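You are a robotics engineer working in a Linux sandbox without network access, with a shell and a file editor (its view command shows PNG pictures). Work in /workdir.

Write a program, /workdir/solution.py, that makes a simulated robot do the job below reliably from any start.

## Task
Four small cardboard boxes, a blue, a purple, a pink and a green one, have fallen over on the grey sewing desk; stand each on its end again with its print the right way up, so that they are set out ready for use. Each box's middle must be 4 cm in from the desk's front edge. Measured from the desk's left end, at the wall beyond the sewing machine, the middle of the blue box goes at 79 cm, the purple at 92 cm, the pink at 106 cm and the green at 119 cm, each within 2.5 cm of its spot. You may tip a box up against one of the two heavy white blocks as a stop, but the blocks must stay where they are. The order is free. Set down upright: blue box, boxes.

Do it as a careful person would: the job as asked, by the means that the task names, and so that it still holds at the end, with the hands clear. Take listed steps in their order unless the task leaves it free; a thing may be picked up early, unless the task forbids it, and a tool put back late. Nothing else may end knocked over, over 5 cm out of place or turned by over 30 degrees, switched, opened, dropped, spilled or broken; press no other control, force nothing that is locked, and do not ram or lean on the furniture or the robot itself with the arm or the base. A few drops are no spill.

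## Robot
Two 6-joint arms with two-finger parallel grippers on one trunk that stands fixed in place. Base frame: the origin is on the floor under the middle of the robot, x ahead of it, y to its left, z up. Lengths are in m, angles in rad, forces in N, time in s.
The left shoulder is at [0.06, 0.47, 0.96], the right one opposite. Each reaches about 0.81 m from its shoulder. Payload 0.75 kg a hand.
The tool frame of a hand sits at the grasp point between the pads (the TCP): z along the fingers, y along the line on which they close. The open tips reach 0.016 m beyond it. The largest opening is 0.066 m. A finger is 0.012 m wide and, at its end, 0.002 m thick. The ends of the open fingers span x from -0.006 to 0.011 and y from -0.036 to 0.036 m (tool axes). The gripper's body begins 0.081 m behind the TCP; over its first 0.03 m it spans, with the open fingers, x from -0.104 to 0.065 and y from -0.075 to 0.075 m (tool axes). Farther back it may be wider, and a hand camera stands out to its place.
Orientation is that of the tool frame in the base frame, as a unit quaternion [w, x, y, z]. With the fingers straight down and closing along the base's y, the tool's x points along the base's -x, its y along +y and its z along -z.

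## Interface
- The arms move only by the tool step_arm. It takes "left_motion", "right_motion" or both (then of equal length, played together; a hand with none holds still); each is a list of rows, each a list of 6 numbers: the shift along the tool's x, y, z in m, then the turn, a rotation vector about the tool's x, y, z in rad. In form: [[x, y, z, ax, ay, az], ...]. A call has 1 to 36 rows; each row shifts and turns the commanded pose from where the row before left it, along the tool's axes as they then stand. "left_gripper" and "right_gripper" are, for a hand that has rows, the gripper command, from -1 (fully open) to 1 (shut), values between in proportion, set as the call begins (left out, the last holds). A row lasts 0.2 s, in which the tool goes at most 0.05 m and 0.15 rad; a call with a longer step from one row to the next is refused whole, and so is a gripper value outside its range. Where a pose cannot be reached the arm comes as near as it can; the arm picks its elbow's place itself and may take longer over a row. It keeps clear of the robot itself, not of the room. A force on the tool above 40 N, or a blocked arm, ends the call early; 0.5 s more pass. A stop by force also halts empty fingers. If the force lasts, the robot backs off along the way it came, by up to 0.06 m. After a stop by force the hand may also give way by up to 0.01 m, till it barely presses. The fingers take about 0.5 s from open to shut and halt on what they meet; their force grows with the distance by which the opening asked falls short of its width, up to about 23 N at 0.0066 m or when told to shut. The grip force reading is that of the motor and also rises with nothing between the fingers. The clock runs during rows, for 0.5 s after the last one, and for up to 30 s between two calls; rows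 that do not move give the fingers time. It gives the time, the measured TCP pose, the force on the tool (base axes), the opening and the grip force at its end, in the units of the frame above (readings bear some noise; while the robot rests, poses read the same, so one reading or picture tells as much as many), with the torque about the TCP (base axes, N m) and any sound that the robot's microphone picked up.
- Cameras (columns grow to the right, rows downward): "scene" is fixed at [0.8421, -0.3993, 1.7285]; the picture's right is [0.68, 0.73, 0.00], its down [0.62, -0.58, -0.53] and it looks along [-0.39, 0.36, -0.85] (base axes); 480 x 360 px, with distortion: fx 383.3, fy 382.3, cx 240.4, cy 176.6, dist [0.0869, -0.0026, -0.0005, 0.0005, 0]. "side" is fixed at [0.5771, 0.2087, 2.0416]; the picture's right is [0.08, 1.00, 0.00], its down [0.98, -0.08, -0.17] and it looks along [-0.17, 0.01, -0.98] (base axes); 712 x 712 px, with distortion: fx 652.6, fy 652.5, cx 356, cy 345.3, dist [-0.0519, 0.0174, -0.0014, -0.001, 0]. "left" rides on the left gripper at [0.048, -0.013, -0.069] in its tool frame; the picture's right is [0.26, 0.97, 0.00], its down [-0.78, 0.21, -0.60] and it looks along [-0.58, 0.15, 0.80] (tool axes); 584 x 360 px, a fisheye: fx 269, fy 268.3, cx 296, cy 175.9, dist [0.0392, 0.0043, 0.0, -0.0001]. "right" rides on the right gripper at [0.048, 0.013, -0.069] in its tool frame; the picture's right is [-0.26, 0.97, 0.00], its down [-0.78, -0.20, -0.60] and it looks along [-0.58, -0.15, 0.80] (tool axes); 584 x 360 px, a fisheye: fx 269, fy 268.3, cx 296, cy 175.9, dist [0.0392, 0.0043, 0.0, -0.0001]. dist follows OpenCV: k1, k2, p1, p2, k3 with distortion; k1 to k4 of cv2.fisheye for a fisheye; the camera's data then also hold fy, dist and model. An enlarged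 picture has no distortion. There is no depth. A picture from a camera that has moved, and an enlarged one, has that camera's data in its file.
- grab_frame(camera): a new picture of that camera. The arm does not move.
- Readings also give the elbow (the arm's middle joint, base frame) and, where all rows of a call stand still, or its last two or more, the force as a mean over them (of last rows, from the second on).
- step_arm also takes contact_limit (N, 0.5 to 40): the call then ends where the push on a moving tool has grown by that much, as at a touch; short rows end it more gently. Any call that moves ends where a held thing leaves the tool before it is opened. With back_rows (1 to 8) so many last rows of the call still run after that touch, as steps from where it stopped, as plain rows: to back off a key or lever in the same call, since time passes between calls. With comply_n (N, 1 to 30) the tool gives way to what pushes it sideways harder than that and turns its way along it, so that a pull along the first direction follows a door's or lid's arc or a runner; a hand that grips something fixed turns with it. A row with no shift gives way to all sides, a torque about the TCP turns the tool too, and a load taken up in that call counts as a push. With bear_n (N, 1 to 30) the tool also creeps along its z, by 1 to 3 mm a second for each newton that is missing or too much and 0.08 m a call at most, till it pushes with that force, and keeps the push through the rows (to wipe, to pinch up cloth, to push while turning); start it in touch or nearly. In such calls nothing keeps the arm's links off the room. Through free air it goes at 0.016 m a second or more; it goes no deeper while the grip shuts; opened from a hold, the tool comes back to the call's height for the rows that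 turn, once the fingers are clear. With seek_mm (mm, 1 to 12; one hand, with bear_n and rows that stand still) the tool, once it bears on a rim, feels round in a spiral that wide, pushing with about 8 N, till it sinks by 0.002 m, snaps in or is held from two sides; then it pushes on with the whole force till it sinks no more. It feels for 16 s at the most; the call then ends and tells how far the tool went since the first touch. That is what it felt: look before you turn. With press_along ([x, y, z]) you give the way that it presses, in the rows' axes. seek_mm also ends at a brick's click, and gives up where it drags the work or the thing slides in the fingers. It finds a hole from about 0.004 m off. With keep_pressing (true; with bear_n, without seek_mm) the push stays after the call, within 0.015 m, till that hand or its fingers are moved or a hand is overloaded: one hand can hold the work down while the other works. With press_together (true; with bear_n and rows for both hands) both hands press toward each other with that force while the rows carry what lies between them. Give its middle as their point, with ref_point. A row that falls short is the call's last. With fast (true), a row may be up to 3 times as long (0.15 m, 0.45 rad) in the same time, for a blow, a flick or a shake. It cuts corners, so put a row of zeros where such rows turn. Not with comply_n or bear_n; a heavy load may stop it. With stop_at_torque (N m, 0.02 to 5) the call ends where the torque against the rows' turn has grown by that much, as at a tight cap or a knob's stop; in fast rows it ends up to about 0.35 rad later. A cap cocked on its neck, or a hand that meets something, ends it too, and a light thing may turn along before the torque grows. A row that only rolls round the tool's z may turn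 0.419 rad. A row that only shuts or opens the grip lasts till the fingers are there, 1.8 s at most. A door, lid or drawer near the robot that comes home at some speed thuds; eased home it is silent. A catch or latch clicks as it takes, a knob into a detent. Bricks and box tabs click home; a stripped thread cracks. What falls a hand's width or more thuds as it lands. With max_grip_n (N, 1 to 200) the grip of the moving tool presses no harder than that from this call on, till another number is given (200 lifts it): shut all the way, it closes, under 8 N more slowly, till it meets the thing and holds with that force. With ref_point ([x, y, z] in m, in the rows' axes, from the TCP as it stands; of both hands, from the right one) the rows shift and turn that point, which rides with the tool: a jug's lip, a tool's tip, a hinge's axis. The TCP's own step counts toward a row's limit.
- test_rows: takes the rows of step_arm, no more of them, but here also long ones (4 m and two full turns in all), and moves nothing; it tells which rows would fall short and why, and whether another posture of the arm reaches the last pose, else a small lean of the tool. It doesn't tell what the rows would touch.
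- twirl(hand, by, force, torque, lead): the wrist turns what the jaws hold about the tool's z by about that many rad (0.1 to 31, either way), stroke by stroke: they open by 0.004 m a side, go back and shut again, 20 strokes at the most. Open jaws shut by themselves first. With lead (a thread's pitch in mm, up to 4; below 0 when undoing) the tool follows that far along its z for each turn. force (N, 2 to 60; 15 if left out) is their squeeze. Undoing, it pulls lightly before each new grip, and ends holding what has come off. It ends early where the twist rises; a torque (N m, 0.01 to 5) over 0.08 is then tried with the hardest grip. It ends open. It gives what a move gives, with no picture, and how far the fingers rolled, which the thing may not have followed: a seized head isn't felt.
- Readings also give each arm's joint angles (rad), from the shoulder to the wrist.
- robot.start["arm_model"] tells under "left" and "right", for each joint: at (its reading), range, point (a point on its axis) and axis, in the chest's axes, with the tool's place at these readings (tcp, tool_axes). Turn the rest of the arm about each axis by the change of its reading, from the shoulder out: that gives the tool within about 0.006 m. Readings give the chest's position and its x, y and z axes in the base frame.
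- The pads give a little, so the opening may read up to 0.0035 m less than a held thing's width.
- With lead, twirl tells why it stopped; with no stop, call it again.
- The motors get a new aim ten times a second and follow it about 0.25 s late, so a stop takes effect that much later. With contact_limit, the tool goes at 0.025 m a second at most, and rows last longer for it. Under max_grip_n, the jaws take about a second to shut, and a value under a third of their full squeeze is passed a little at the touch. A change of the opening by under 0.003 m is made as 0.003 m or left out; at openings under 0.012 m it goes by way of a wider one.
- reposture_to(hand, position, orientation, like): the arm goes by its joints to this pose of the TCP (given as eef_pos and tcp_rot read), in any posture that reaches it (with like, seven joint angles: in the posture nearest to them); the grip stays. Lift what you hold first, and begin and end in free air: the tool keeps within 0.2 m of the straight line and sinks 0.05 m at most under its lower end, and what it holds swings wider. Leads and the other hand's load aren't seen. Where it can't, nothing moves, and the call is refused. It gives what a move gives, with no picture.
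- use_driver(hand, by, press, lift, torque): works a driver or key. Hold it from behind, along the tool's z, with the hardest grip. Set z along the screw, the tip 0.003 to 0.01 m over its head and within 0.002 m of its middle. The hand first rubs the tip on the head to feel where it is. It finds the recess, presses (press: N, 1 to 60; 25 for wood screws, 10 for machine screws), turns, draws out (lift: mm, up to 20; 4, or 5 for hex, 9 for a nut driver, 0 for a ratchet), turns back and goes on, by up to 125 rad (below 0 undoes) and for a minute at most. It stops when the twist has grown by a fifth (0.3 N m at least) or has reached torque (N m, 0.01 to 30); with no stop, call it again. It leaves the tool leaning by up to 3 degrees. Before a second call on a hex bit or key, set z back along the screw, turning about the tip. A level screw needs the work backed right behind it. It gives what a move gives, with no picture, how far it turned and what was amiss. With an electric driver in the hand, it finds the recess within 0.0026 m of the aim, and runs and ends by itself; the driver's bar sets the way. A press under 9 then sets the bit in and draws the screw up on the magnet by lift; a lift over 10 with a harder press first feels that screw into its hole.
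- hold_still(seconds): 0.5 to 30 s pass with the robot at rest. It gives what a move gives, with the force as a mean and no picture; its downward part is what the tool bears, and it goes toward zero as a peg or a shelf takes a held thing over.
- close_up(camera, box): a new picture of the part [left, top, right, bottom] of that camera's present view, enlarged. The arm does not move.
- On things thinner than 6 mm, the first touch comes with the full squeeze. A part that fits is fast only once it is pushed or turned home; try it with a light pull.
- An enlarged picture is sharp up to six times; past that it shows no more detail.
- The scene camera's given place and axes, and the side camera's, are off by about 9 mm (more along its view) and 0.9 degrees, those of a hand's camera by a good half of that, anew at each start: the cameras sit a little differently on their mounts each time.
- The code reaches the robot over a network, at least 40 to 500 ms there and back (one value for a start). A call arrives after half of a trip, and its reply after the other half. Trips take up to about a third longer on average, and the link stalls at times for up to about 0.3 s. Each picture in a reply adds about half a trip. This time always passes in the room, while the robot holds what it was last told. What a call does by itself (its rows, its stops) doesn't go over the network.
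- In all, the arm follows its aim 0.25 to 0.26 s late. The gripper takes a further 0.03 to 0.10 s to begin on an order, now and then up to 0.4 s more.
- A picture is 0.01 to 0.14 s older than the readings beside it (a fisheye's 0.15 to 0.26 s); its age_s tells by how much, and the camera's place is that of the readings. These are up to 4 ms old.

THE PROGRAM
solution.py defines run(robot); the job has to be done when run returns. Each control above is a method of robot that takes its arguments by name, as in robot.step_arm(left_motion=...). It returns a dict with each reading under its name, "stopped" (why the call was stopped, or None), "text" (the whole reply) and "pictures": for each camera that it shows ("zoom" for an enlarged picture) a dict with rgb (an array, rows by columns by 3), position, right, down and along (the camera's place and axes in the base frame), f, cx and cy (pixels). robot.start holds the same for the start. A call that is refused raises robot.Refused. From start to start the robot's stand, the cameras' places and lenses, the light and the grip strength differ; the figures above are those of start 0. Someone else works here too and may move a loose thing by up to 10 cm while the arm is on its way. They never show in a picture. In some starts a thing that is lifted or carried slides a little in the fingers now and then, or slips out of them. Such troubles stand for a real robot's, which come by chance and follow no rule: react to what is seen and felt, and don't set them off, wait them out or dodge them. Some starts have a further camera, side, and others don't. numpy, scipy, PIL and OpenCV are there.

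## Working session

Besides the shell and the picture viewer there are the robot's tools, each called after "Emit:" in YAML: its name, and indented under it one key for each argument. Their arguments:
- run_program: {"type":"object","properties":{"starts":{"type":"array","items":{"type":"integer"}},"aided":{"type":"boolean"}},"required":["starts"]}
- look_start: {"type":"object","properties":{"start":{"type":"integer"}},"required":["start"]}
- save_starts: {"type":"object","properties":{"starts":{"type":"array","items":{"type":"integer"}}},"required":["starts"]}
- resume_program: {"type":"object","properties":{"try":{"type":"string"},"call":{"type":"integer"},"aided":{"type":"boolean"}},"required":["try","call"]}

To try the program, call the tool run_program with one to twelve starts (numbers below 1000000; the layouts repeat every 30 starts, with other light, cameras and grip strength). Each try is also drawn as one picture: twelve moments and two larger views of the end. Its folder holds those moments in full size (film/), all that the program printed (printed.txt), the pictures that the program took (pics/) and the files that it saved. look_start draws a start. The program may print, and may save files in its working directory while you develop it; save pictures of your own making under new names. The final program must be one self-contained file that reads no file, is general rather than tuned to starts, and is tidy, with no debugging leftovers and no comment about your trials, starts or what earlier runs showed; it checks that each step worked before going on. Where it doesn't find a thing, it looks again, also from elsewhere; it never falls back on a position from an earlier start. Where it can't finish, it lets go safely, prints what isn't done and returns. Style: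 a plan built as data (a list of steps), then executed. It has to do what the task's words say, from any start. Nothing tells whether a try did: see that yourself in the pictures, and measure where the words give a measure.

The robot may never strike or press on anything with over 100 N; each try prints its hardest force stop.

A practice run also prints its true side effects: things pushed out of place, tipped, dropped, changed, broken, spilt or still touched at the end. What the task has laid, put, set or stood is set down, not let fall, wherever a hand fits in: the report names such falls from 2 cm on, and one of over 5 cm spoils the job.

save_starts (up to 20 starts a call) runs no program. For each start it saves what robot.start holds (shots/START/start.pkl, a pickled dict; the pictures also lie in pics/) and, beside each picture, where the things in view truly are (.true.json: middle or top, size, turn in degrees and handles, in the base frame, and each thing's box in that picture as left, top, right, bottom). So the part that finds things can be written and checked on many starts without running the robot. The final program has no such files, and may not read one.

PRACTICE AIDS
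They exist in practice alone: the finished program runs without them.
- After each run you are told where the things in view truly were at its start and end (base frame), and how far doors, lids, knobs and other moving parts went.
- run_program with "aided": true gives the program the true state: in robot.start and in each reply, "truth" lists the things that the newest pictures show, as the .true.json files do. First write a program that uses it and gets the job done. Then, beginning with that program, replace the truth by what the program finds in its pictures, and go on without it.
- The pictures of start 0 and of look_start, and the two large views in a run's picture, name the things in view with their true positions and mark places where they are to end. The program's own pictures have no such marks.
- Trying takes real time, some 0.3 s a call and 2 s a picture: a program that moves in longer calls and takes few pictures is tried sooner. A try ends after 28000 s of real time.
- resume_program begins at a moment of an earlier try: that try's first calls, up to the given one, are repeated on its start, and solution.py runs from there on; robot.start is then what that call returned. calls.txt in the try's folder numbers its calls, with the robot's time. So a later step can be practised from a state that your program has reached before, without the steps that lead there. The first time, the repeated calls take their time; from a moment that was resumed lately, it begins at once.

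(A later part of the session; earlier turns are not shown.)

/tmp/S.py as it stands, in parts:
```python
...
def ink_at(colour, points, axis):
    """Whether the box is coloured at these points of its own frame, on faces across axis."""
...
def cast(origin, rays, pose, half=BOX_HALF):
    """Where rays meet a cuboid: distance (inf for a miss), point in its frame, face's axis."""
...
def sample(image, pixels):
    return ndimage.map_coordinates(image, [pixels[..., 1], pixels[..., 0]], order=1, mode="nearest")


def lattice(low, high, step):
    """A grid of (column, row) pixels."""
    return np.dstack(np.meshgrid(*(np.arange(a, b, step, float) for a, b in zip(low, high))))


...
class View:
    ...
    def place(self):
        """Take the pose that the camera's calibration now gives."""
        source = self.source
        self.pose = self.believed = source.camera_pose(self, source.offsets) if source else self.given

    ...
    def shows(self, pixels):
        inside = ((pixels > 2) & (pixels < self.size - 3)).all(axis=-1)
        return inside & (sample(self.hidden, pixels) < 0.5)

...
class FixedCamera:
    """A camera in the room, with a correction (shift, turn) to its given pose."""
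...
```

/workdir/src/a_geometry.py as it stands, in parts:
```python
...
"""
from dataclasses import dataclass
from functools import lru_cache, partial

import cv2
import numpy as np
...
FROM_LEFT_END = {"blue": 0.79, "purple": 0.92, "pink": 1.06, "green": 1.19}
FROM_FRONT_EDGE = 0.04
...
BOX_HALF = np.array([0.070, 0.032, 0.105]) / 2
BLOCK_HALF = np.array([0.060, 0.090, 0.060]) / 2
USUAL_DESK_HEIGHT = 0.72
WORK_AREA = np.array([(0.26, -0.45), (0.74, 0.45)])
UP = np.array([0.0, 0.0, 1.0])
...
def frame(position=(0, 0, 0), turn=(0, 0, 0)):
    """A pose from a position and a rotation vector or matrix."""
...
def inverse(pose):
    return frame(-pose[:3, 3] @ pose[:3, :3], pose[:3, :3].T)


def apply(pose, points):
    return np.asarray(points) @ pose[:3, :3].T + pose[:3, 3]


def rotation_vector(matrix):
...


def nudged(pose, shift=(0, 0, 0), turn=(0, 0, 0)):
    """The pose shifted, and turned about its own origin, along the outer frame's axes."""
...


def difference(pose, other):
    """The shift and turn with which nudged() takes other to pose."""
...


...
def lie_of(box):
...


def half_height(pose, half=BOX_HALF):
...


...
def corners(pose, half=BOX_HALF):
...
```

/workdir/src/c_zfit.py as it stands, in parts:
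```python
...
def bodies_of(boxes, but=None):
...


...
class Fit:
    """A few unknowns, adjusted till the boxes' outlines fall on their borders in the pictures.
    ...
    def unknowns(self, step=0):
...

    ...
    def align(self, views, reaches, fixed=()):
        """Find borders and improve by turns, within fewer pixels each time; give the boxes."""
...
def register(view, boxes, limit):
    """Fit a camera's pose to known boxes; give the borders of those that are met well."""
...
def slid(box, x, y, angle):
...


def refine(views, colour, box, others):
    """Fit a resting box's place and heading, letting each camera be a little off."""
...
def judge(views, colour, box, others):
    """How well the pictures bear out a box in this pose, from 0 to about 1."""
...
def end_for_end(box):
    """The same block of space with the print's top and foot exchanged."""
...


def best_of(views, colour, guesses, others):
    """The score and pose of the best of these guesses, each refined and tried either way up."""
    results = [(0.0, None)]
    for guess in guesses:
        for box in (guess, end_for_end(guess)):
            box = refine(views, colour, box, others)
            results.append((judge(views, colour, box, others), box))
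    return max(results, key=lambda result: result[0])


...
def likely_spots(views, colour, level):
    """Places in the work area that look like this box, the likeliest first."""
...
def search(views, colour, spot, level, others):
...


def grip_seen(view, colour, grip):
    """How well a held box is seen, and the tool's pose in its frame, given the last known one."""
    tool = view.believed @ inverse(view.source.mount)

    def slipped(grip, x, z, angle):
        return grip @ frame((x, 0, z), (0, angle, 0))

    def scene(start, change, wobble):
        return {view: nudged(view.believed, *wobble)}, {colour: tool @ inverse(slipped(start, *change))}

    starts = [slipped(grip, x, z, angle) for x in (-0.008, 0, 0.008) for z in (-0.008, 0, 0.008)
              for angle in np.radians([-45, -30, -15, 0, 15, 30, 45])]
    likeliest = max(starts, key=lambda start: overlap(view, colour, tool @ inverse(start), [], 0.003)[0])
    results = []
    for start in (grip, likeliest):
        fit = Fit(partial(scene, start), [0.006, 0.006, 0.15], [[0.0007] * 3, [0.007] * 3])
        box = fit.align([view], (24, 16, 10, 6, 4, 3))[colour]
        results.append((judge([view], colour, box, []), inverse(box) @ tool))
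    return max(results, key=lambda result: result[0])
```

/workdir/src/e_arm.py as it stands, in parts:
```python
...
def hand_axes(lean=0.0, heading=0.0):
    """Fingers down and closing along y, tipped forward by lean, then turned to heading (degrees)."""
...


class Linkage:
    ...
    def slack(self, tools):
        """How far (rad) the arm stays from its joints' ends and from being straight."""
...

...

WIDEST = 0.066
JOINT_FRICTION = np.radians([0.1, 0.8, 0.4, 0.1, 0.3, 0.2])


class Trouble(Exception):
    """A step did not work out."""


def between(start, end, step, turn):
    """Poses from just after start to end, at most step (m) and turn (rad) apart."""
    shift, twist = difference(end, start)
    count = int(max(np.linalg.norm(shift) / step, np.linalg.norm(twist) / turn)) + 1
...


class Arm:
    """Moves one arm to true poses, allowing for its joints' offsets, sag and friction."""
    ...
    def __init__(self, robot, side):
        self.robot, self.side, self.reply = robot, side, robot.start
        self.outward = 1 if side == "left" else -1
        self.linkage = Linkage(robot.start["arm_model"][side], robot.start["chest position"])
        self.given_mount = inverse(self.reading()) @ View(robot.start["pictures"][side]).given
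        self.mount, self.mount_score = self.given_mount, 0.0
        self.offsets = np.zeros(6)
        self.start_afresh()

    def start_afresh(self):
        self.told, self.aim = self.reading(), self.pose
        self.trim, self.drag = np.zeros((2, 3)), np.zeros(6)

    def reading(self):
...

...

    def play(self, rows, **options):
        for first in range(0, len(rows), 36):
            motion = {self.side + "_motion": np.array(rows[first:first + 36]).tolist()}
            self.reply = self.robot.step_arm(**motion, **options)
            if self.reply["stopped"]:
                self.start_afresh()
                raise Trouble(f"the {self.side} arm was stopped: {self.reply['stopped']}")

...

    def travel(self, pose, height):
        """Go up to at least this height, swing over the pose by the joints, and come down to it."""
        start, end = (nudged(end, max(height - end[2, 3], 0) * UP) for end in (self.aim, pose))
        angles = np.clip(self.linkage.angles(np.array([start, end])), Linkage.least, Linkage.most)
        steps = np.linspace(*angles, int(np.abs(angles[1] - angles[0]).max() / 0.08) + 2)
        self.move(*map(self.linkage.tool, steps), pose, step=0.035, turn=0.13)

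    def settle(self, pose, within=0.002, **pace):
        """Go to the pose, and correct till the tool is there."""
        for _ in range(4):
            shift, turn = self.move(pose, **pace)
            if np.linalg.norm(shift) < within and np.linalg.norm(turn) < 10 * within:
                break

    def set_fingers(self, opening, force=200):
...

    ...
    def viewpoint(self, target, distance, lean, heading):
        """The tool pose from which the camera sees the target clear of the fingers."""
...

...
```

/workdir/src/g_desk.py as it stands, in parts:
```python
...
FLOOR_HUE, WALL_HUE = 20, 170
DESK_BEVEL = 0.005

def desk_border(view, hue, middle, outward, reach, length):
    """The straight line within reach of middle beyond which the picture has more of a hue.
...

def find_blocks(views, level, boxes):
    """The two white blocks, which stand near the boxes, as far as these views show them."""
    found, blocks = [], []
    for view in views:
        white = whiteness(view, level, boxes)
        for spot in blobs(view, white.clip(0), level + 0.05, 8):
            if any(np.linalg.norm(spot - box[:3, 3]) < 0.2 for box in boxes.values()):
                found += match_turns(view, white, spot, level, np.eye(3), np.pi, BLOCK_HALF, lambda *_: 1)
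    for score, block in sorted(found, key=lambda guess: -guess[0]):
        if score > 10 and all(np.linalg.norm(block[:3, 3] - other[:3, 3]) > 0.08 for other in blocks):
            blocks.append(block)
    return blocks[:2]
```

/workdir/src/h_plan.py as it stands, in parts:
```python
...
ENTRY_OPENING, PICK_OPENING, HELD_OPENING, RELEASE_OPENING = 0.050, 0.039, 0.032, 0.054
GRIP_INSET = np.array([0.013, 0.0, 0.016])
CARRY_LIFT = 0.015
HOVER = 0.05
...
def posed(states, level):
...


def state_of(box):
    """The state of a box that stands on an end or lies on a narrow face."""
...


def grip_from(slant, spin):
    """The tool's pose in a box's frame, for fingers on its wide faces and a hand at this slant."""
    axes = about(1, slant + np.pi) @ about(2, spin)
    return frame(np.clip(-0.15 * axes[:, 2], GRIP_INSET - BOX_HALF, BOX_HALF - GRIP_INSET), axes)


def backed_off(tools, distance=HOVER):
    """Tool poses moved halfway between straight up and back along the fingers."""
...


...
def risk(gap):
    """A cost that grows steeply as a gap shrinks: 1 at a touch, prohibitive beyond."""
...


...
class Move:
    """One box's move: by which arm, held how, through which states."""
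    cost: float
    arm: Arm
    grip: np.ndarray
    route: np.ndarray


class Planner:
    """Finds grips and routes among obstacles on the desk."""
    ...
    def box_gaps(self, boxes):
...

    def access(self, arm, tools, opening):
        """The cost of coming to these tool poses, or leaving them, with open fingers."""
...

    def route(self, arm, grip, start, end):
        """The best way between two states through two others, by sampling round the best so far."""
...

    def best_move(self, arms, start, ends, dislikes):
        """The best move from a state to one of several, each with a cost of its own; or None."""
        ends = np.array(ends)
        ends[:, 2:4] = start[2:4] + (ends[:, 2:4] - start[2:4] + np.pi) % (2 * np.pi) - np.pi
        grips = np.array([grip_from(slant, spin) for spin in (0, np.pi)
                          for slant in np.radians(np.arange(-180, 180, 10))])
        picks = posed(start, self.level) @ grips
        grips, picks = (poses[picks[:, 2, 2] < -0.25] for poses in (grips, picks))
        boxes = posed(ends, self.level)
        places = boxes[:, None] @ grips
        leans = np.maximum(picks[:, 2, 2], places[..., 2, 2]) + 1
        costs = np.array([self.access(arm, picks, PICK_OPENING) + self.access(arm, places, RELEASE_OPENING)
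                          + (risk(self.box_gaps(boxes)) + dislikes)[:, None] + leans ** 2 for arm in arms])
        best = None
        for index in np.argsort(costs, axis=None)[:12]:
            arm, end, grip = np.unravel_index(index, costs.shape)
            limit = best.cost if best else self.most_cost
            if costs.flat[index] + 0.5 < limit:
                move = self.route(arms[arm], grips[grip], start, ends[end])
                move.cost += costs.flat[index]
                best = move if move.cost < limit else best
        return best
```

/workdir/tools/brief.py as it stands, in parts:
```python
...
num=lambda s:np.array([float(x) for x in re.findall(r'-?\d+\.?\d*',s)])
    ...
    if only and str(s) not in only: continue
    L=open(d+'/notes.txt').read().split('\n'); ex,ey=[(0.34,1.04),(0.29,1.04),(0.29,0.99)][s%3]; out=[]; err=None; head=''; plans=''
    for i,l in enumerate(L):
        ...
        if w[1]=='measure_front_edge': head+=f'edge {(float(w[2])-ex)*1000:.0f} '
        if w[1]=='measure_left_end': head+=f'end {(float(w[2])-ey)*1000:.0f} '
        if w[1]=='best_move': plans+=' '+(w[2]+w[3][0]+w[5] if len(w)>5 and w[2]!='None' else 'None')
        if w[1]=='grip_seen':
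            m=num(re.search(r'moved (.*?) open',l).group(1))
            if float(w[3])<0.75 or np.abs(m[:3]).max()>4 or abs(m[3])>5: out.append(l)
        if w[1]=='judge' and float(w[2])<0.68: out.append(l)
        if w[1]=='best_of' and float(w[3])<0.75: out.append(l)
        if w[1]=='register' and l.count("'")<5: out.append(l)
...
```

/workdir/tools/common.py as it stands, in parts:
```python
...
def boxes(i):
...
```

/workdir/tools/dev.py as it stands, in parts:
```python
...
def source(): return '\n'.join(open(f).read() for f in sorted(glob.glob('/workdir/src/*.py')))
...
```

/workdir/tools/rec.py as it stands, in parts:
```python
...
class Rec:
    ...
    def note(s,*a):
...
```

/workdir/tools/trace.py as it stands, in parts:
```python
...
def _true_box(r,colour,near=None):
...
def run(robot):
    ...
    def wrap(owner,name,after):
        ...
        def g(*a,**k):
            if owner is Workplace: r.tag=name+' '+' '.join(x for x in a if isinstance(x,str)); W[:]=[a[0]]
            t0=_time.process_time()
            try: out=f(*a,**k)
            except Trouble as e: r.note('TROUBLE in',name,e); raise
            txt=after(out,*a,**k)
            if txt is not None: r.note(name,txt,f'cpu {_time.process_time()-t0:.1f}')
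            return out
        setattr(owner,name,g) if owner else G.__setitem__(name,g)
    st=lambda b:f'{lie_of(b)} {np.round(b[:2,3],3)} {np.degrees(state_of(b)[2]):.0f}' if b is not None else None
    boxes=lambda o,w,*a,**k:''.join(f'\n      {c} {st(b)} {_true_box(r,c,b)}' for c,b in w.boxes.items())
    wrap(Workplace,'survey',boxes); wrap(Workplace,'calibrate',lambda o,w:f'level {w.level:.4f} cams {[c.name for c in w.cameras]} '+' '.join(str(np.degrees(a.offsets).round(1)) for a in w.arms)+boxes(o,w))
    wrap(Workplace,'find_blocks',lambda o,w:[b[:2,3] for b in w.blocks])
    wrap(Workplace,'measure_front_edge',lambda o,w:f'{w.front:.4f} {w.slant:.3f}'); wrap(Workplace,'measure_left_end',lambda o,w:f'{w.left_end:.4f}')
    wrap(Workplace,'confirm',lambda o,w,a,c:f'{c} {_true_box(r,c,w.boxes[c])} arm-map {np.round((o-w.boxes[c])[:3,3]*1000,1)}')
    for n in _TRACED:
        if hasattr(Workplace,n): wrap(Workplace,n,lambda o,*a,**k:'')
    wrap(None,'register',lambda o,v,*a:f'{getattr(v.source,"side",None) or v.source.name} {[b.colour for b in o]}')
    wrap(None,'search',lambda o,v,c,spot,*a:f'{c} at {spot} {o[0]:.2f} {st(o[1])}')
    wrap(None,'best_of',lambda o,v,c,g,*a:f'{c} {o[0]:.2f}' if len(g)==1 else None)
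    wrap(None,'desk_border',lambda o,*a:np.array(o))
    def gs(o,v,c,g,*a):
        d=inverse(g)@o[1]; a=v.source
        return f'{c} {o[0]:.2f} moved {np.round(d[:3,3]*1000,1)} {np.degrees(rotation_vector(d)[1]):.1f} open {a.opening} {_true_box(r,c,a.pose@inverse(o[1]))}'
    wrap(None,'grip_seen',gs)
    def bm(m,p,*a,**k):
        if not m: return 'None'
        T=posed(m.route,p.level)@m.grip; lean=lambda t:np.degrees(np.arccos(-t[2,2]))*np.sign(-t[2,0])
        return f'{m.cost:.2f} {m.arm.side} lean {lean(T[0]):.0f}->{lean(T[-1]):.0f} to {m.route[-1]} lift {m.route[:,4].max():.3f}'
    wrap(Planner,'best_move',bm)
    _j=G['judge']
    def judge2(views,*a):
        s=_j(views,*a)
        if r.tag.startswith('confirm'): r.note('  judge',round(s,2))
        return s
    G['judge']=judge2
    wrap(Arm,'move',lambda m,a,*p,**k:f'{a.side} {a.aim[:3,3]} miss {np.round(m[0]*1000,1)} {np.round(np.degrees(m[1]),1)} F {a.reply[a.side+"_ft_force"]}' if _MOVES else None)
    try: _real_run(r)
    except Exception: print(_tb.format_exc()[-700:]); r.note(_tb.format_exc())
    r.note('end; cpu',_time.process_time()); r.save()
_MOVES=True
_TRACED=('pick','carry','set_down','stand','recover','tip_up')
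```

```bash
cd /workdir
python3 - <<'E'
p='/workdir/src/e_arm.py'; s=open(p).read()
a=s.index('WIDEST = 0.066'); b=s.index('class Trouble')
s=s[:a]+'''WIDEST = 0.066
# How far (degrees) each joint trails its command by sag and by friction; and the more so per m of reach.
TRAIL = np.array([[0, 0, -0.3, 0, 0, 0], [0.1, 0, 0.32, 0.14, 0.2, 0.14]])
TRAIL_PER_M = np.array([[0, -2.9, 0, 0, 0, 0], [0, 2.35, 0, 0, 0, 0]])


'''+s[b:]
s=s.replace('''        self.offsets = np.zeros(6)
        self.start_afresh()

    def start_afresh(self):
        self.told, self.aim = self.reading(), self.pose
        self.trim, self.drag = np.zeros((2, 3)), np.zeros(6)
''','''        self.offsets, self.trim, self.drag = np.zeros((3, 6))
        self.aim = self.pose
        self.told = self.command_for(self.aim)
''')
a=s.index('    def play('); b=s.index('    def travel(')
s=s[:a]+'''    def command_for(self, pose):
        reach = np.linalg.norm((apply(pose, (0, 0, -0.1)) - self.linkage.shoulder)[:2])
        sag, friction = np.radians(TRAIL + reach * TRAIL_PER_M)
        return self.linkage.tool(self.linkage.angles(pose) - self.offsets + self.trim + sag + friction * self.drag)

    def play(self, rows, **options):
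        for first in range(0, len(rows), 36):
            motion = {self.side + "_motion": np.array(rows[first:first + 36]).tolist()}
            self.reply = self.robot.step_arm(**motion, **options)
            if self.reply["stopped"]:
                self.told, self.aim = self.reading(), self.pose
                self.trim, self.drag = np.zeros((2, 6))
                raise Trouble(f"the {self.side} arm was stopped: {self.reply['stopped']}")

    def move(self, *poses, step=0.02, turn=0.09, learn=0.5):
        """Go through these poses, and allow for a share of the last one's miss from then on."""
        rows, angles = [], self.linkage.angles
        for pose in poses:
            for aim in between(self.aim, pose, step, turn):
                self.drag = np.clip(self.drag + (angles(aim) - angles(self.aim)) / 0.002, -1, 1)
                self.aim = aim
                for told in between(self.told, self.command_for(aim), 0.045, 0.14):
                    change = inverse(self.told) @ told
                    rows.append([*change[:3, 3], *rotation_vector(change)])
                    self.told = told
        self.play(rows + [[0.0] * 6])
        if learn:
            miss = angles(self.aim) - angles(self.pose)
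            self.trim = np.clip(self.trim + learn * miss, -0.04, 0.04)
            self.drag = np.where(np.abs(miss) > 0.004, np.sign(miss), self.drag)
        return difference(self.aim, self.pose)

'''+s[b:]
s=s.replace("shift, turn = self.move(pose, **pace)","shift, turn = self.move(pose, learn=0.8, **pace)")
open(p,'w').write(s)

p='/workdir/src/c_zfit.py'; s=open(p).read()
s=s.replace('''def best_of(views, colour, guesses, others):
    """The score and pose of the best of these guesses, each refined and tried either way up."""
    results = [(0.0, None)]
    for guess in guesses:
        for box in (guess, end_for_end(guess)):
            box = refine(views, colour, box, others)
            results.append((judge(views, colour, box, others), box))
''','''def best_of(views, colour, guesses, others, trust=0.0):
    """The score and pose of the best of these guesses, each refined and also tried end for end."""
    results = [(0.0, None)]
    for guess in guesses if views else []:
        for box, doubt in ((guess, 0.0), (end_for_end(guess), trust)):
            box = refine(views, colour, box, others)
            results.append((judge(views, colour, box, others) - doubt, box))
''')
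s=s[:s.index('def grip_seen(')]+'''def slipped(grip, x, z, angle):
    return nudged(grip, (x, 0, z), (0, angle, 0))


def likeliest_grip(views, colour, tool, grip):
    """Of all the ways in which a held box may have slipped, the one that matches best."""
    samples = []
    for view in views:
        pixels = lattice((0, 0), view.size, view.size.max() / 60)
        pixels, view.pose = pixels[view.shows(pixels)], view.believed
        samples.append((view.eye, view.rays(pixels), sample(view.tint(colour), pixels)))

    def match(grip):
        total = 0.0
        for eye, rays, tint in samples:
            distance, point, axis = cast(eye, rays, tool @ inverse(grip))
            ink = np.isfinite(distance) * ink_at(colour, point, axis)
            total += ink @ tint / np.sqrt(ink.sum() * (tint @ tint) + 100)
        return total

    for count, scale in ((3, 1), (1, 0.5), (1, 0.25)):
        slips = (np.array(list(np.ndindex(*[2 * count + 1] * 3))) - count) * (0.01, 0.01, 0.3) * scale
        grip = max((slipped(grip, *slip) for slip in slips), key=match)
    return grip


def fit_held(hand_view, room_views, colour, grip, others):
    """The score, the grip (the tool's pose in the box's frame) and the pose of a held box."""
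    views, mount = [hand_view, *room_views], hand_view.source.mount
    tool = hand_view.believed @ inverse(mount)

    def scene(start, slip, hand_error, wobble):
        hand = nudged(tool, *hand_error)
        cameras = {view: view.believed for view in room_views}
        cameras[hand_view] = nudged(hand @ mount, *wobble)
        return cameras, {colour: hand @ inverse(slipped(start, *slip))}

    def fitted(start):
        fit = Fit(partial(scene, start), [0.004, 0.004, 0.04], [[0.003] * 3, [0.012] * 3],
                  [[0.0015] * 3, [0.01] * 3])
        box = fit.align(views, (20, 14, 10, 6, 4, 3), others)[colour]
        score = min(judge(some, colour, box, others) for some in (views, [hand_view]))
        return score, slipped(start, *fit.unknowns()[0]), box

    result = fitted(grip)
    if result[0] < 0.85:
        result = max(result, fitted(likeliest_grip(views, colour, tool, grip)), key=lambda result: result[0])
    return result
'''
open(p,'w').write(s)

p='/workdir/src/g_desk.py'; s=open(p).read()
s=s.replace("DESK_BEVEL = 0.005","DESK_BEVEL = 0.007")
s=s.replace('''def find_blocks(views, level, boxes):
    """The two white blocks, which stand near the boxes, as far as these views show them."""''','''def find_blocks(views, level, boxes, places):
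    """The two white blocks, as far as these views show them near any of these places."""''')
s=s.replace("if any(np.linalg.norm(spot - box[:3, 3]) < 0.2 for box in boxes.values()):","if np.linalg.norm(places - spot, axis=1).min() < 0.17:")
open(p,'w').write(s)

p='/workdir/src/h_plan.py'; s=open(p).read()
s=s.replace('''GRIP_INSET = np.array([0.013, 0.0, 0.016])
''','''# How deep a grip reaches past a box's edges, each with its cost: a deeper one holds better.
GRIP_DEPTHS = {0.014: 0.6, 0.019: 0.25, 0.024: 0.0}
''')
s=s.replace('''def grip_from(slant, spin):''','''def grip_from(slant, spin, depth):''').replace('''    return frame(np.clip(-0.15 * axes[:, 2], GRIP_INSET - BOX_HALF, BOX_HALF - GRIP_INSET), axes)''','''    reach = BOX_HALF - depth * np.array([0.95, 0, 1.15])
    return frame(np.clip(-0.15 * axes[:, 2], -reach, reach), axes)''')
s=s[:s.index('    def best_move(')]+'''    def grips(self, arm, start):
        """The grips by which this arm can take a box, and their costs."""
        kinds = list(product(np.radians(np.arange(-180, 180, 10)), (0, np.pi), GRIP_DEPTHS))
        grips = np.array([grip_from(*kind) for kind in kinds])
        tools = posed(start, self.level) @ grips
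        costs = (self.access(arm, tools, PICK_OPENING) + [GRIP_DEPTHS[depth] for *_, depth in kinds]
                 + np.where(tools[:, 2, 2] < -0.25, (1 + tools[:, 2, 2]) ** 2, np.inf))
        return grips[costs < self.most_cost], costs[costs < self.most_cost]

    def best_move(self, holds, start, ends, dislikes):
        """The best move from a state to one of several, each with a cost of its own; or None.

        holds gives for each arm the grips that it may use and their costs.
        """
        ends, options, best = np.array(ends, float), [], None
        ends[:, 2:4] = start[2:4] + (ends[:, 2:4] - start[2:4] + np.pi) % (2 * np.pi) - np.pi
        for end, dislike in zip(ends, dislikes + risk(self.box_gaps(posed(ends, self.level)))):
            for arm, (grips, costs) in holds.items():
                tools = posed(end, self.level) @ grips
                usable = (arm.linkage.slack(tools) > 0) & (tools[:, 2, 2] < 0) & (dislike < self.most_cost)
                costs = (costs[usable] + dislike + self.access(arm, tools[usable], RELEASE_OPENING)
                         + (1 + tools[usable, 2, 2]) ** 2)
                options += [(cost, arm, grip, end) for cost, grip in zip(costs, grips[usable])]
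        for cost, arm, grip, end in sorted(options, key=lambda option: option[0])[:16]:
            limit = best.cost if best else self.most_cost
            if cost + 0.7 < limit:
                move = self.route(arm, grip, start, end)
                move.cost += cost
                best = move if move.cost < limit else best
        return best
'''
open(p,'w').write(s)
p='/workdir/src/a_geometry.py'; s=open(p).read()
s=s.replace("from functools import lru_cache, partial\n","from functools import lru_cache, partial\nfrom itertools import product\n")
open(p,'w').write(s)
E
cat > src/i_job.py <<'E'

# ---------------------------------------------------------------- looking and measuring

WELL_SEEN = 0.6
TRAVEL_HEIGHT = 0.19
# Distance, lean and outward heading of a hand for a look at the boxes.
LOOKS = [(0.27, 20, 0), (0.22, 40, 0), (0.27, 25, -45), (0.22, -40, 90)]
# Distance from the wall, height and heading of the left hand for a look at the desk's end.
END_LOOKS = [(0.30, 0.25, 90), (0.22, 0.15, 80), (0.19, 0.15, 40), (0.15, 0.15, 0)]


class Workplace:
    """The arms and cameras, and what they have found on the desk."""

    def __init__(self, robot):
        self.arms = [Arm(robot, side) for side in ("left", "right")]
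        self.cameras = [FixedCamera(robot, name) for name in ("side", "scene")
                        if name in robot.start["pictures"]]
        self.level, self.boxes, self.blocks = USUAL_DESK_HEIGHT, {}, []
        self.front = self.slant = self.left_end = None

    def things(self, but=None):
        return bodies_of(self.boxes, but) + [(block, BLOCK_HALF) for block in self.blocks]

    def places(self):
        return np.array([pose[:3, 3] for pose, _ in self.things()])

    def missing(self):
        return [colour for colour in FROM_LEFT_END if colour not in self.boxes]

    def spot(self, colour):
        y = self.left_end - FROM_LEFT_END[colour]
        return np.array([self.front + self.slant * y + FROM_FRONT_EDGE, y])

    def travel(self, arm, pose):
        arm.travel(pose, self.level + TRAVEL_HEIGHT)

    def look_from(self, arm, pose):
        self.travel(arm, pose)
        return arm.look()

    def park(self):
        for arm in self.arms:
            pose = frame((0.17, 0.22 * arm.outward, 1.05), hand_axes(0, -60 * arm.outward))
            if np.linalg.norm(arm.aim[:3, 3] - pose[:3, 3]) > 0.02:
                self.travel(arm, pose)

    def close_ups(self, middle, half):
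        views = [camera.look(corners(frame(middle), np.array(half)), self.arms) for camera in self.cameras]
        return [view for view in views if view]

    def views_of_things(self):
        low, high = self.places().min(axis=0), self.places().max(axis=0)
        return self.close_ups((low + high) / 2, (high - low) / 2 + (0.15, 0.12, 0))

    def seek(self, views, look_closer=None):
        """Search these views for the missing boxes."""
        for colour in self.missing():
            for spot in likely_spots(views, colour, self.level)[:4]:
                closer = look_closer(spot, (0.1, 0.1, 0.03)) if look_closer else views
                score, box = search(closer, colour, spot, self.level, self.things())
                if score > WELL_SEEN:
                    self.boxes[colour] = box
                    break

    def seek_from_room(self):
        low, high = WORK_AREA
        if self.missing():
            self.seek(self.close_ups([*(low + high) / 2, self.level], [*(high - low) / 2, 0]), self.close_ups)

    def seek_by_hand(self):
        for arm in self.arms:
            for y, lean, heading in ((0.1, 20, 0), (0.25, 20, -45), (0.05, -30, 90)):
                if self.missing():
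                    target = np.array([WORK_AREA[0, 0] + 0.2, y * arm.outward, self.level])
                    self.seek([self.look_from(arm, arm.viewpoint(target, 0.33, lean, heading * arm.outward))])
            self.park()

    def survey(self):
        """With the arms parked, confirm the known boxes, search for the others, and find the blocks."""
        self.park()
        views = self.views_of_things() if self.things() else []
        for colour, box in list(self.boxes.items()):
            score, self.boxes[colour] = best_of(views, colour, [box], self.things(colour), trust=0.04)
            if score < WELL_SEEN + 0.1:
                del self.boxes[colour]
        self.seek_from_room()
        self.seek_by_hand()
        blocks = find_blocks(views, self.level, self.boxes, self.places()) if views else []
        if len(blocks) >= len(self.blocks):
            self.blocks = blocks

    def find_boxes(self):
        """A first map of the boxes, from whichever of the room's cameras sees more of them."""
        cameras, maps = self.cameras, []
        for camera in cameras:
            self.cameras, self.boxes = [camera], {}
            self.seek_from_room()
            maps.append(self.boxes)
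            if not self.missing():
                break
        self.cameras, self.boxes = cameras, max(maps, key=len)
        if len(self.boxes) < 2:
            self.seek_by_hand()
        if len(self.boxes) < 2:
            raise Trouble("the boxes are not to be seen")

    def calibrate(self):
        """Bring cameras and arms to agree, by looking at the boxes from several sides."""
        borders = []

        def take_in(view, limit):
            for shift in [(0, 0, 0), (0.03, 0, 0), (-0.03, 0, 0), (0, 0.03, 0), (0, -0.03, 0)]:
                view.place()
                view.pose = nudged(view.believed, shift)
                met = register(view, self.boxes, limit)
                if len(met) >= 2:
                    borders.extend(met)
                    self.boxes, rise = calibrate(borders, self.boxes)
                    self.level += rise
                    return True
            return False

        self.cameras = [view.source for view in self.views_of_things() if take_in(view, 0.06)]
        for arm in self.arms:
            good = 0
            for distance, lean, heading in LOOKS:
                target = self.places().mean(axis=0) + (0, 0.06 * arm.outward, 0.015)
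                view = self.look_from(arm, arm.viewpoint(target, distance, lean, heading * arm.outward))
                good += take_in(view, 0.08 if good else 0.25)
                arm.aim = arm.pose
            self.park()
            if good < 2:
                raise Trouble(f"the {arm.side} hand's camera does not find the boxes")

    def measure_front_edge(self):
        middle, arm = np.array([WORK_AREA[0, 0] + 0.07, 0.0, self.level]), self.arms[0]
        from_above = frame(middle + (0.08, 0.1, 0.28), hand_axes(-20, 90))
        for look in (lambda: self.close_ups(middle, (0.12, 0.3, 0)), lambda: [self.look_from(arm, from_above)]):
            lines = [desk_border(view, FLOOR_HUE, middle, np.array([-1.0, 0, 0]), 0.13, 0.3)
                     for view in look() if view.eye[0] > WORK_AREA[0, 0]]
            lines = [line for line in lines if line[0] > 0.015]
            if lines:
                _, out, slant = np.mean(lines, axis=0)
                self.front, self.slant = middle[0] - out, -slant
                return
        raise Trouble("the desk's front edge is not to be seen")

    def measure_left_end(self):
        """Find the wall from afar, then measure from nearer and lower."""
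        arm, x = self.arms[0], self.front + 0.07

        def seen_from(y, height, heading, about_at, reach):
            view = self.look_from(arm, frame((x, y, self.level + height), hand_axes(5, heading)))
            clear, out, _ = desk_border(view, WALL_HUE, np.array([x + 0.01, about_at, self.level]),
                                        np.array([0, 1.0, 0]), reach, 0.06)
            return about_at + out if clear > 0.006 else None

        beside = arm.linkage.shoulder[1]
        rough = (seen_from(beside, 0.28, 90, beside + 0.5, 0.35)
                 or seen_from(beside + 0.05, 0.36, 70, beside + 0.5, 0.35))
        ends = [seen_from(min(rough - distance, beside + 0.43), height, heading, rough, 0.08)
                for distance, height, heading in END_LOOKS] if rough else []
        if not any(ends):
            raise Trouble("the desk's left end is not to be seen")
        self.left_end = np.median([end for end in ends if end])
E
cat > src/j_work.py <<'E'


# ---------------------------------------------------------------- moving the boxes

GRIP_FORCE = 14
PLACED_WITHIN, GOOD_ENOUGH = 0.01, 0.018
HEADINGS = np.radians(np.arange(-180, 180, 15))


class Worker(Workplace):
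    """Stands the boxes on their spots. While one is being moved, self.move tells how."""
    move = None

    def is_placed(self, colour, within):
        box = self.boxes.get(colour)
        return (box is not None and lie_of(box) == "upright"
                and np.linalg.norm(box[:2, 3] - self.spot(colour)) < within)

    def planner(self, colour):
        return Planner(self.things(colour), self.level, self.front)

    def on_spot(self, colour):
        """The states in which a box is done, and their costs: facing the front is best."""
        return [(*self.spot(colour), heading, 0, 0) for heading in HEADINGS], np.abs(np.cos(HEADINGS))

    def aside(self, colour, near):
        """States in the roomiest places nearby, from which a box is easily taken again."""
        places = lattice((self.front + 0.11, near[1] - 0.15), (self.front + 0.22, near[1] + 0.16), 0.03)
        places = places.reshape(-1, 2)
        lying = posed(np.array([(*place, 0, -np.pi / 2, 0) for place in places]), self.level)
        room = np.minimum(self.planner(colour).box_gaps(lying), 0.05)
        costs = 20 * (0.05 - room) + 3 * np.linalg.norm(places - near[:2], axis=1) + 2 * np.abs(places[:, 1])
        kinds = list(product(np.argsort(costs)[:5], HEADINGS[::2], (0, -np.pi / 2, np.pi / 2)))
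        return ([(*places[index], heading, tilt, 0) for index, heading, tilt in kinds],
                np.array([costs[index] + 1 + np.cos(heading) * np.sin(tilt) for index, heading, tilt in kinds]))

    def choose_move(self, colour):
        """Plan a move to the box's spot or, if the spot is free but out of reach, to a better place."""
        planner, start = self.planner(colour), state_of(self.boxes[colour])
        holds = {arm: planner.grips(arm, start) for arm in self.arms}
        ends, dislikes = self.on_spot(colour)
        self.move = planner.best_move(holds, start, ends, dislikes)
        if not self.move and planner.box_gaps(posed(np.array(ends), self.level)).max() > 0.005:
            self.move = planner.best_move(holds, start, *self.aside(colour, start))
        if not self.move:
            raise Stuck(f"there is no way to move the {colour} box")

    def confirm(self, colour):
        """Look at the box from the hand, and give the tool's pose for the planned grip."""
        view, known = self.move.arm.look(), self.boxes[colour]
        score, box = best_of([view], colour, [known], self.things(colour), trust=0.1)
        if score < WELL_SEEN - 0.05 or box[:3, 2] @ known[:3, 2] < 0.9:
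            del self.boxes[colour]
            raise Trouble(f"the {colour} box is not as it was")
        self.boxes[colour] = box
        return view.believed @ inverse(view.pose) @ box @ self.move.grip

    def reach_for(self, colour):
        """Bring the open fingers round the box, narrowing them on the way to spare its neighbours."""
        arm = self.move.arm
        arm.set_fingers(ENTRY_OPENING)
        self.travel(arm, backed_off(self.boxes[colour] @ self.move.grip, 2 * HOVER))
        arm.settle(backed_off(self.confirm(colour), HOVER + 0.005), 0.003)
        tool = self.confirm(colour)
        depth = (BOX_HALF - np.abs(self.move.grip[:3, 3]))[[0, 2]].min()
        arm.settle(backed_off(tool, depth + 0.02))
        arm.move(backed_off(tool, depth), step=0.006)
        arm.set_fingers(PICK_OPENING)
        arm.settle(tool, 0.003, step=0.006)

    def grip(self, colour):
        self.move.arm.set_fingers(0, GRIP_FORCE)
        self.move.holding = True
        self.check_hold(colour)

    def check_hold(self, colour):
        """See how the box sits in the fingers, and tell whether it has slid."""
        move, arm = self.move, self.move.arm
        if abs(arm.opening - HELD_OPENING) > 0.005:
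            raise Trouble(f"the {colour} box is not in the fingers")
        before, self.boxes[colour] = move.grip, arm.pose @ inverse(move.grip)
        room_views = self.close_ups(self.boxes[colour][:3, 3], (0.09, 0.09, 0.03))
        score, grip, box = fit_held(arm.look(empty=False), room_views, colour, before, self.things(colour))
        if score > WELL_SEEN:
            move.grip, self.boxes[colour] = grip, box
        shift, turn = difference(move.grip, before)
        return np.linalg.norm(shift) > 0.006 or np.linalg.norm(turn) > 0.12

    def plan_onward(self, colour, ends, dislikes):
        """Plan afresh from where the held box is now; tell whether a way was found."""
        move, box = self.move, self.boxes[colour]
        start = state_of(box)
        start[4] = max(box[2, 3] - half_height(box) - self.level, 0)
        onward = self.planner(colour).best_move({move.arm: (move.grip[None], np.zeros(1))}, start, ends, dislikes)
        if onward:
            move.route = onward.route
        return bool(onward)

    def carry(self, colour):
        """Follow the route to just over its end; if the box slides in the fingers, plan afresh."""
        move = self.move
        while len(move.route) > 2:
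            start, end = move.route[:2]
            count = int(np.abs(end - start)[2:4].max() / 0.085) + 2
            move.arm.move(*posed(np.linspace(start, end, count)[1:], self.level) @ move.grip)
            move.route = move.route[1:]
            if self.check_hold(colour):
                self.plan_onward(colour, move.route[-1:], np.zeros(1))

    def set_down(self, colour):
        """Correct by what the cameras see till the box hangs just over its place, and lower it."""
        arm, goal = self.move.arm, posed(self.move.route[-1], self.level)
        for attempt in range(3):
            seen_grip = inverse(self.boxes[colour]) @ arm.pose
            shift, turn = difference(self.boxes[colour], goal)
            if attempt and np.linalg.norm(shift[:2]) < 0.004 and np.linalg.norm(turn[:2]) < 0.05:
                break
            arm.settle(nudged(goal, 0.01 * UP) @ seen_grip, step=0.008)
            self.check_hold(colour)
        arm.move(nudged(goal, -0.003 * UP) @ inverse(self.boxes[colour]) @ arm.pose, step=0.004, learn=0)
        self.boxes[colour] = goal

    def release(self, colour):
        arm = self.move.arm
        arm.set_fingers(RELEASE_OPENING)
        self.move.holding = False
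        arm.move(backed_off(arm.aim), step=0.01)

    def let_go(self, colour):
        """After trouble: put down what is still held, and take the hand straight up."""
        arm = self.move.arm
        if self.move.holding and abs(arm.opening - HELD_OPENING) < 0.005:
            try:
                self.check_hold(colour)
                if not self.plan_onward(colour, *self.aside(colour, self.boxes[colour][:3, 3])):
                    raise Trouble(f"there is no better place for the {colour} box")
                self.carry(colour)
                self.set_down(colour)
            except Trouble:
                box = arm.pose @ inverse(self.move.grip)
                with suppress(Trouble):
                    arm.move(nudged(arm.pose, (self.level + half_height(box) - box[2, 3]) * UP),
                             step=0.004, learn=0)
        if self.move.holding:
            self.boxes.pop(colour, None)
            if arm.opening > 0.01:
                arm.set_fingers(RELEASE_OPENING)
        arm.move(nudged(arm.aim, HOVER * UP), step=0.008, learn=0)

    def stand(self, colour, within):
        """Get one box onto its spot, by as many moves as that takes."""
        steps = [self.choose_move, self.reach_for, self.grip, self.carry, self.set_down, self.release]
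        for _ in range(5):
            if self.is_placed(colour, within):
                return
            if colour not in self.boxes:
                raise Stuck(f"the {colour} box is not to be seen")
            self.move = None
            try:
                for step in steps:
                    step(colour)
            except Trouble as trouble:
                print(f"{trouble}; looking again")
                self.let_go(colour)
            self.survey()


def run(robot):
    worker, order = Worker(robot), ("blue", "purple", "green", "pink")
    preparation = [worker.park, worker.find_boxes, worker.calibrate, worker.measure_front_edge,
                   worker.measure_left_end, worker.survey]
    work = [partial(worker.stand, colour, within)
            for within in (PLACED_WITHIN, GOOD_ENOUGH, GOOD_ENOUGH) for colour in order]
    for step in preparation:
        step()
    for step in work:
        try:
            step()
        except Stuck as stuck:
            print(stuck)
    left = [colour for colour in order if not worker.is_placed(colour, GOOD_ENOUGH)]
    print("not done: " + ", ".join(left) if left else "all four boxes stand on their spots")
E
python3 - <<'E'
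p='/workdir/src/e_arm.py'; s=open(p).read()
s=s.replace('''    """A step did not work out."""
''','''    """A step did not work out."""


class Stuck(Exception):
    """There is nothing to be done about a box as things stand."""
''')
open(p,'w').write(s)
p='/workdir/src/h_plan.py'; s=open(p).read()
s=s.replace("    route: np.ndarray\n","    route: np.ndarray\n    holding: bool = False\n")
open(p,'w').write(s)
p='/workdir/src/a_geometry.py'; s=open(p).read()
s=s.replace("from dataclasses import","from contextlib import suppress\nfrom dataclasses import")
open(p,'w').write(s)
p='/workdir/tools/trace.py'; s=open(p).read()
s=s.replace("if owner is Workplace: r.tag","if owner is Worker and name not in('confirm','check_hold'): r.tag").replace("wrap(Workplace,","wrap(Worker,").replace("hasattr(Workplace,n)","hasattr(Worker,n)")
s=s.replace("except Trouble as e: r.note('TROUBLE in',name,e); raise","except (Trouble,Stuck) as e: r.note('TROUBLE in',name,e); raise")
s=s.replace("    wrap(Worker,'find_blocks',lambda o,w:[b[:2,3] for b in w.blocks])\n","    wrap(None,'find_blocks',lambda o,*a:[b[:2,3] for b in o])\n")
s=s.replace("""lambda o,w,a,c:f'{c} {_true_box(r,c,w.boxes[c])} arm-map {np.round((o-w.boxes[c])[:3,3]*1000,1)}')""","""lambda o,w,c:f'{c} {_true_box(r,c,w.boxes[c])}')""")
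s=s.replace("lambda o,v,c,g,*a:f'{c} {o[0]:.2f}'","lambda o,v,c,g,*a,**k:f'{c} {o[0]:.2f} {r.tag}'")
a=s.index('    def gs('); b=s.index('    def bm(')
s=s[:a]+'''    def gs(o,v,rv,c,g,*a):
        d=difference(o[1],g); a=v.source; e=difference(o[2],a.pose@inverse(o[1]))
        return f'{c} {o[0]:.2f} moved {np.round(d[0]*1000,1)} {np.degrees(d[1][1]):.1f} open {a.opening} F {a.reply[a.side+"_grasp_force"]} {_true_box(r,c,o[2])} mine {np.degrees(np.arccos(o[2][2,2])):.0f} hand {np.round(e[0]*1000,1)} low {(o[2][2,3]-half_height(o[2])-W[0].level)*1000:.0f}'
    wrap(None,'fit_held',gs); wrap(None,'likeliest_grip',lambda o,*a:'')
'''+s[b:]
a=s.index("    _j=G['judge']"); b=s.index("    wrap(Arm,'move'")
s=s[:a]+s[b:]
s=s.replace("lean {lean(T[0]):.0f}->{lean(T[-1]):.0f} to","lean {lean(T[0]):.0f}->{lean(T[-1]):.0f}/{(BOX_HALF-abs(m.grip[:3,3]))[0]*1000:.0f} to")
s=s.replace("_TRACED=('pick','carry','set_down','stand','recover','tip_up')","_TRACED=('reach_for','grip','carry','set_down','release','let_go','stand','choose_move','find_boxes')")
s=s.replace("    r.note('end; cpu'","    if W: r.note('final',*[f'{c} {lie_of(b)} {_true_box(r,c,b)[:0]}' for c,b in W[0].boxes.items()],'|',[(t['centre'],t['tilt']) for t in (r.truth or []) if t.get('size')==[0.07,0.032,0.105]])\n    r.note('end; cpu'")
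open(p,'w').write(s)
p='/workdir/tools/brief.py'; s=open(p).read()
s=s.replace("'grip_seen'","'fit_held'").replace("        if w[1]=='judge' and float(w[2])<0.68: out.append(l)\n","""        if w[1]=='desk_border': borders.append(num(l.split('desk_border')[1])[:2])
        if w[1]=='final':
            P=[num(x) for x in re.findall(r'\\(\\[(.*?)\\)',l)]; G=[(ex+0.04,ey-y) for y in(0.79,0.92,1.06,1.19)]
            head+='off '+' '.join((lambda p:f'{np.linalg.norm(p[:2]-g)*1000:.0f}'+('' if p[3]<3 else f'(tilt {p[3]:.0f})'))(min(P,key=lambda p:np.linalg.norm(p[:2]-g))) for g in G if P)+' '
""").replace("plans=''","plans=''; borders=[]").replace("""        if w[1]=='measure_left_end': head+=f'end {(float(w[2])-ey)*1000:.0f} '""","""        if w[1]=='measure_left_end': head+=f'end {(float(w[2])-ey)*1000:.0f} '+str(np.round((np.array(borders[-4:])[:,1]+0.97+borders[-5][1]-ey)*1000-err[1]).astype(int))+f' {min(b[0] for b in borders[-5:]):.3f} '""").replace("float(w[3])<0.75: out","float(w[3])<(0.66 if 'reach' in l else 0.78): out")
open(p,'w').write(s)
E
sed -i 's/^GRIP_FORCE = 14/GRIP_FORCE = 200/' src/j_work.py; tools/mk.sh tools/rec.py tools/trace.py; sed -i 's/^GRIP_FORCE = 200/GRIP_FORCE = 14/' src/j_work.py
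```

```text
1497 solution.py
```

Emit:
run_program:
  starts: [3,9]
  aided: true

```text
start 3: the program ran to its end; ended at 795 s after 455 calls; force stops 0; side effects: carton broken; picture: runs/010_start3/film.png
truly, at the start (base frame, m): fabric dye box middle [0.537, 0.176, 0.755], turned -88.0 degrees; desk front top [0.47, 0.23, 0.72], turned -90.0 degrees; fabric dye box middle [0.539, -0.08, 0.755], turned 88.0 degrees; fabric dye box middle [0.54, 0.12, 0.755], turned 159.0 degrees; colour sheets box middle [0.54, -0.02, 0.755], turned -167.0 degrees
truly, at the end (base frame, m): fabric dye box middle [0.382, 0.247, 0.772], turned 90.0 degrees; desk front top [0.47, 0.23, 0.72], turned -90.0 degrees; fabric dye box middle [0.382, -0.15, 0.772], turned -92.0 degrees; fabric dye box middle [0.549, 0.141, 0.755], turned -75.0 degrees; colour sheets box middle [0.381, -0.024, 0.772], turned -90.0 degrees
truly, parts that move: clothes peg jaw turns from 0 (shut) to 18 (open) degrees: -0 at the start, -0 to -0 on the way, -0 at the end; right sewing drawer slides from 0 (shut) to 360 (open) mm: 0 at the start, 0 to 0 on the way, 0 at the end; clothes peg jaw turns from 0 (shut) to 18 (open) degrees: -0 at the start, -0 to -0 on the way, -0 at the end; clothes peg jaw turns from 0 (shut) to 18 (open) degrees: -0 at the start, -0 to -0 on the way, -0 at the end; contact plate of the iron dock slides from 0 (shut) to 4 (open) mm: -0 at the start, -0 to -0 on the way, -0 at the end; stitch dial turns from 0 (shut) to 180 (open) degrees: 0 at the start, 0 to 0 on the way, 0 at the end; clutch dial turns from 0 (shut) to 90 (open) degrees: 0 at the start, 0 to 0 on the way, 0 at the end; sewing machine handwheel turns from 0 (shut)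 to 360 (open) degrees: -0 at the start, -0 to -0 on the way, -0 at the end
the purple box is not in the fingers; looking again
the purple box is not in the fingers; looking again
the purple box is not in the fingers; looking again
the purple box is not in the fingers; looking again
the purple box is not in the fingers; looking again
the purple box is not in the fingers; looking again
the purple box is not in the fingers; looking again
the purple box is not in the fingers; looking again
the purple box is not in the fingers; looking again
the purple box is not in the fingers; looking again
the purple box is not in the fingers; looking again
the purple box is not in the fingers; looking again
the purple box is not in the fingers; looking again
the purple box is not in the fingers; looking again
the purple box is not in the fingers; looking again
not done: purple

start 9: the program ran to its end; ended at 347 s after 204 calls; force stops 0; side effects: none; picture: runs/010_start9/film.png
truly, at the start (base frame, m): fabric dye box middle [0.537, 0.176, 0.755], turned 92.0 degrees; desk front top [0.47, 0.23, 0.72], turned -90.0 degrees; fabric dye box middle [0.539, -0.08, 0.755], turned 88.0 degrees; fabric dye box middle [0.54, 0.12, 0.755], turned 159.0 degrees; colour sheets box middle [0.54, -0.02, 0.755], turned -167.0 degrees
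truly, at the end (base frame, m): fabric dye box middle [0.384, 0.239, 0.772], turned 90.0 degrees; desk front top [0.47, 0.23, 0.72], turned -90.0 degrees; fabric dye box middle [0.384, -0.163, 0.772], turned -90.0 degrees; fabric dye box middle [0.384, 0.106, 0.772], turned 90.0 degrees; colour sheets box middle [0.385, -0.033, 0.772], turned -90.0 degrees
truly, parts that move: clothes peg jaw turns from 0 (shut) to 18 (open) degrees: -0 at the start, -0 to -0 on the way, -0 at the end; right sewing drawer slides from 0 (shut) to 360 (open) mm: 0 at the start, 0 to 0 on the way, 0 at the end; clothes peg jaw turns from 0 (shut) to 18 (open) degrees: -0 at the start, -0 to -0 on the way, -0 at the end; clothes peg jaw turns from 0 (shut) to 18 (open) degrees: -0 at the start, -0 to -0 on the way, -0 at the end; contact plate of the iron dock slides from 0 (shut) to 4 (open) mm: -0 at the start, -0 to -0 on the way, -0 at the end; stitch dial turns from 0 (shut) to 180 (open) degrees: 0 at the start, 0 to 0 on the way, 0 at the end; clutch dial turns from 0 (shut) to 90 (open) degrees: 0 at the start, 0 to 0 on the way, 0 at the end; sewing machine handwheel turns from 0 (shut) to 360 (open) degrees: -0 at the start, -0 to -0 on the way, -0 at the end
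all four boxes stand on their spots
```

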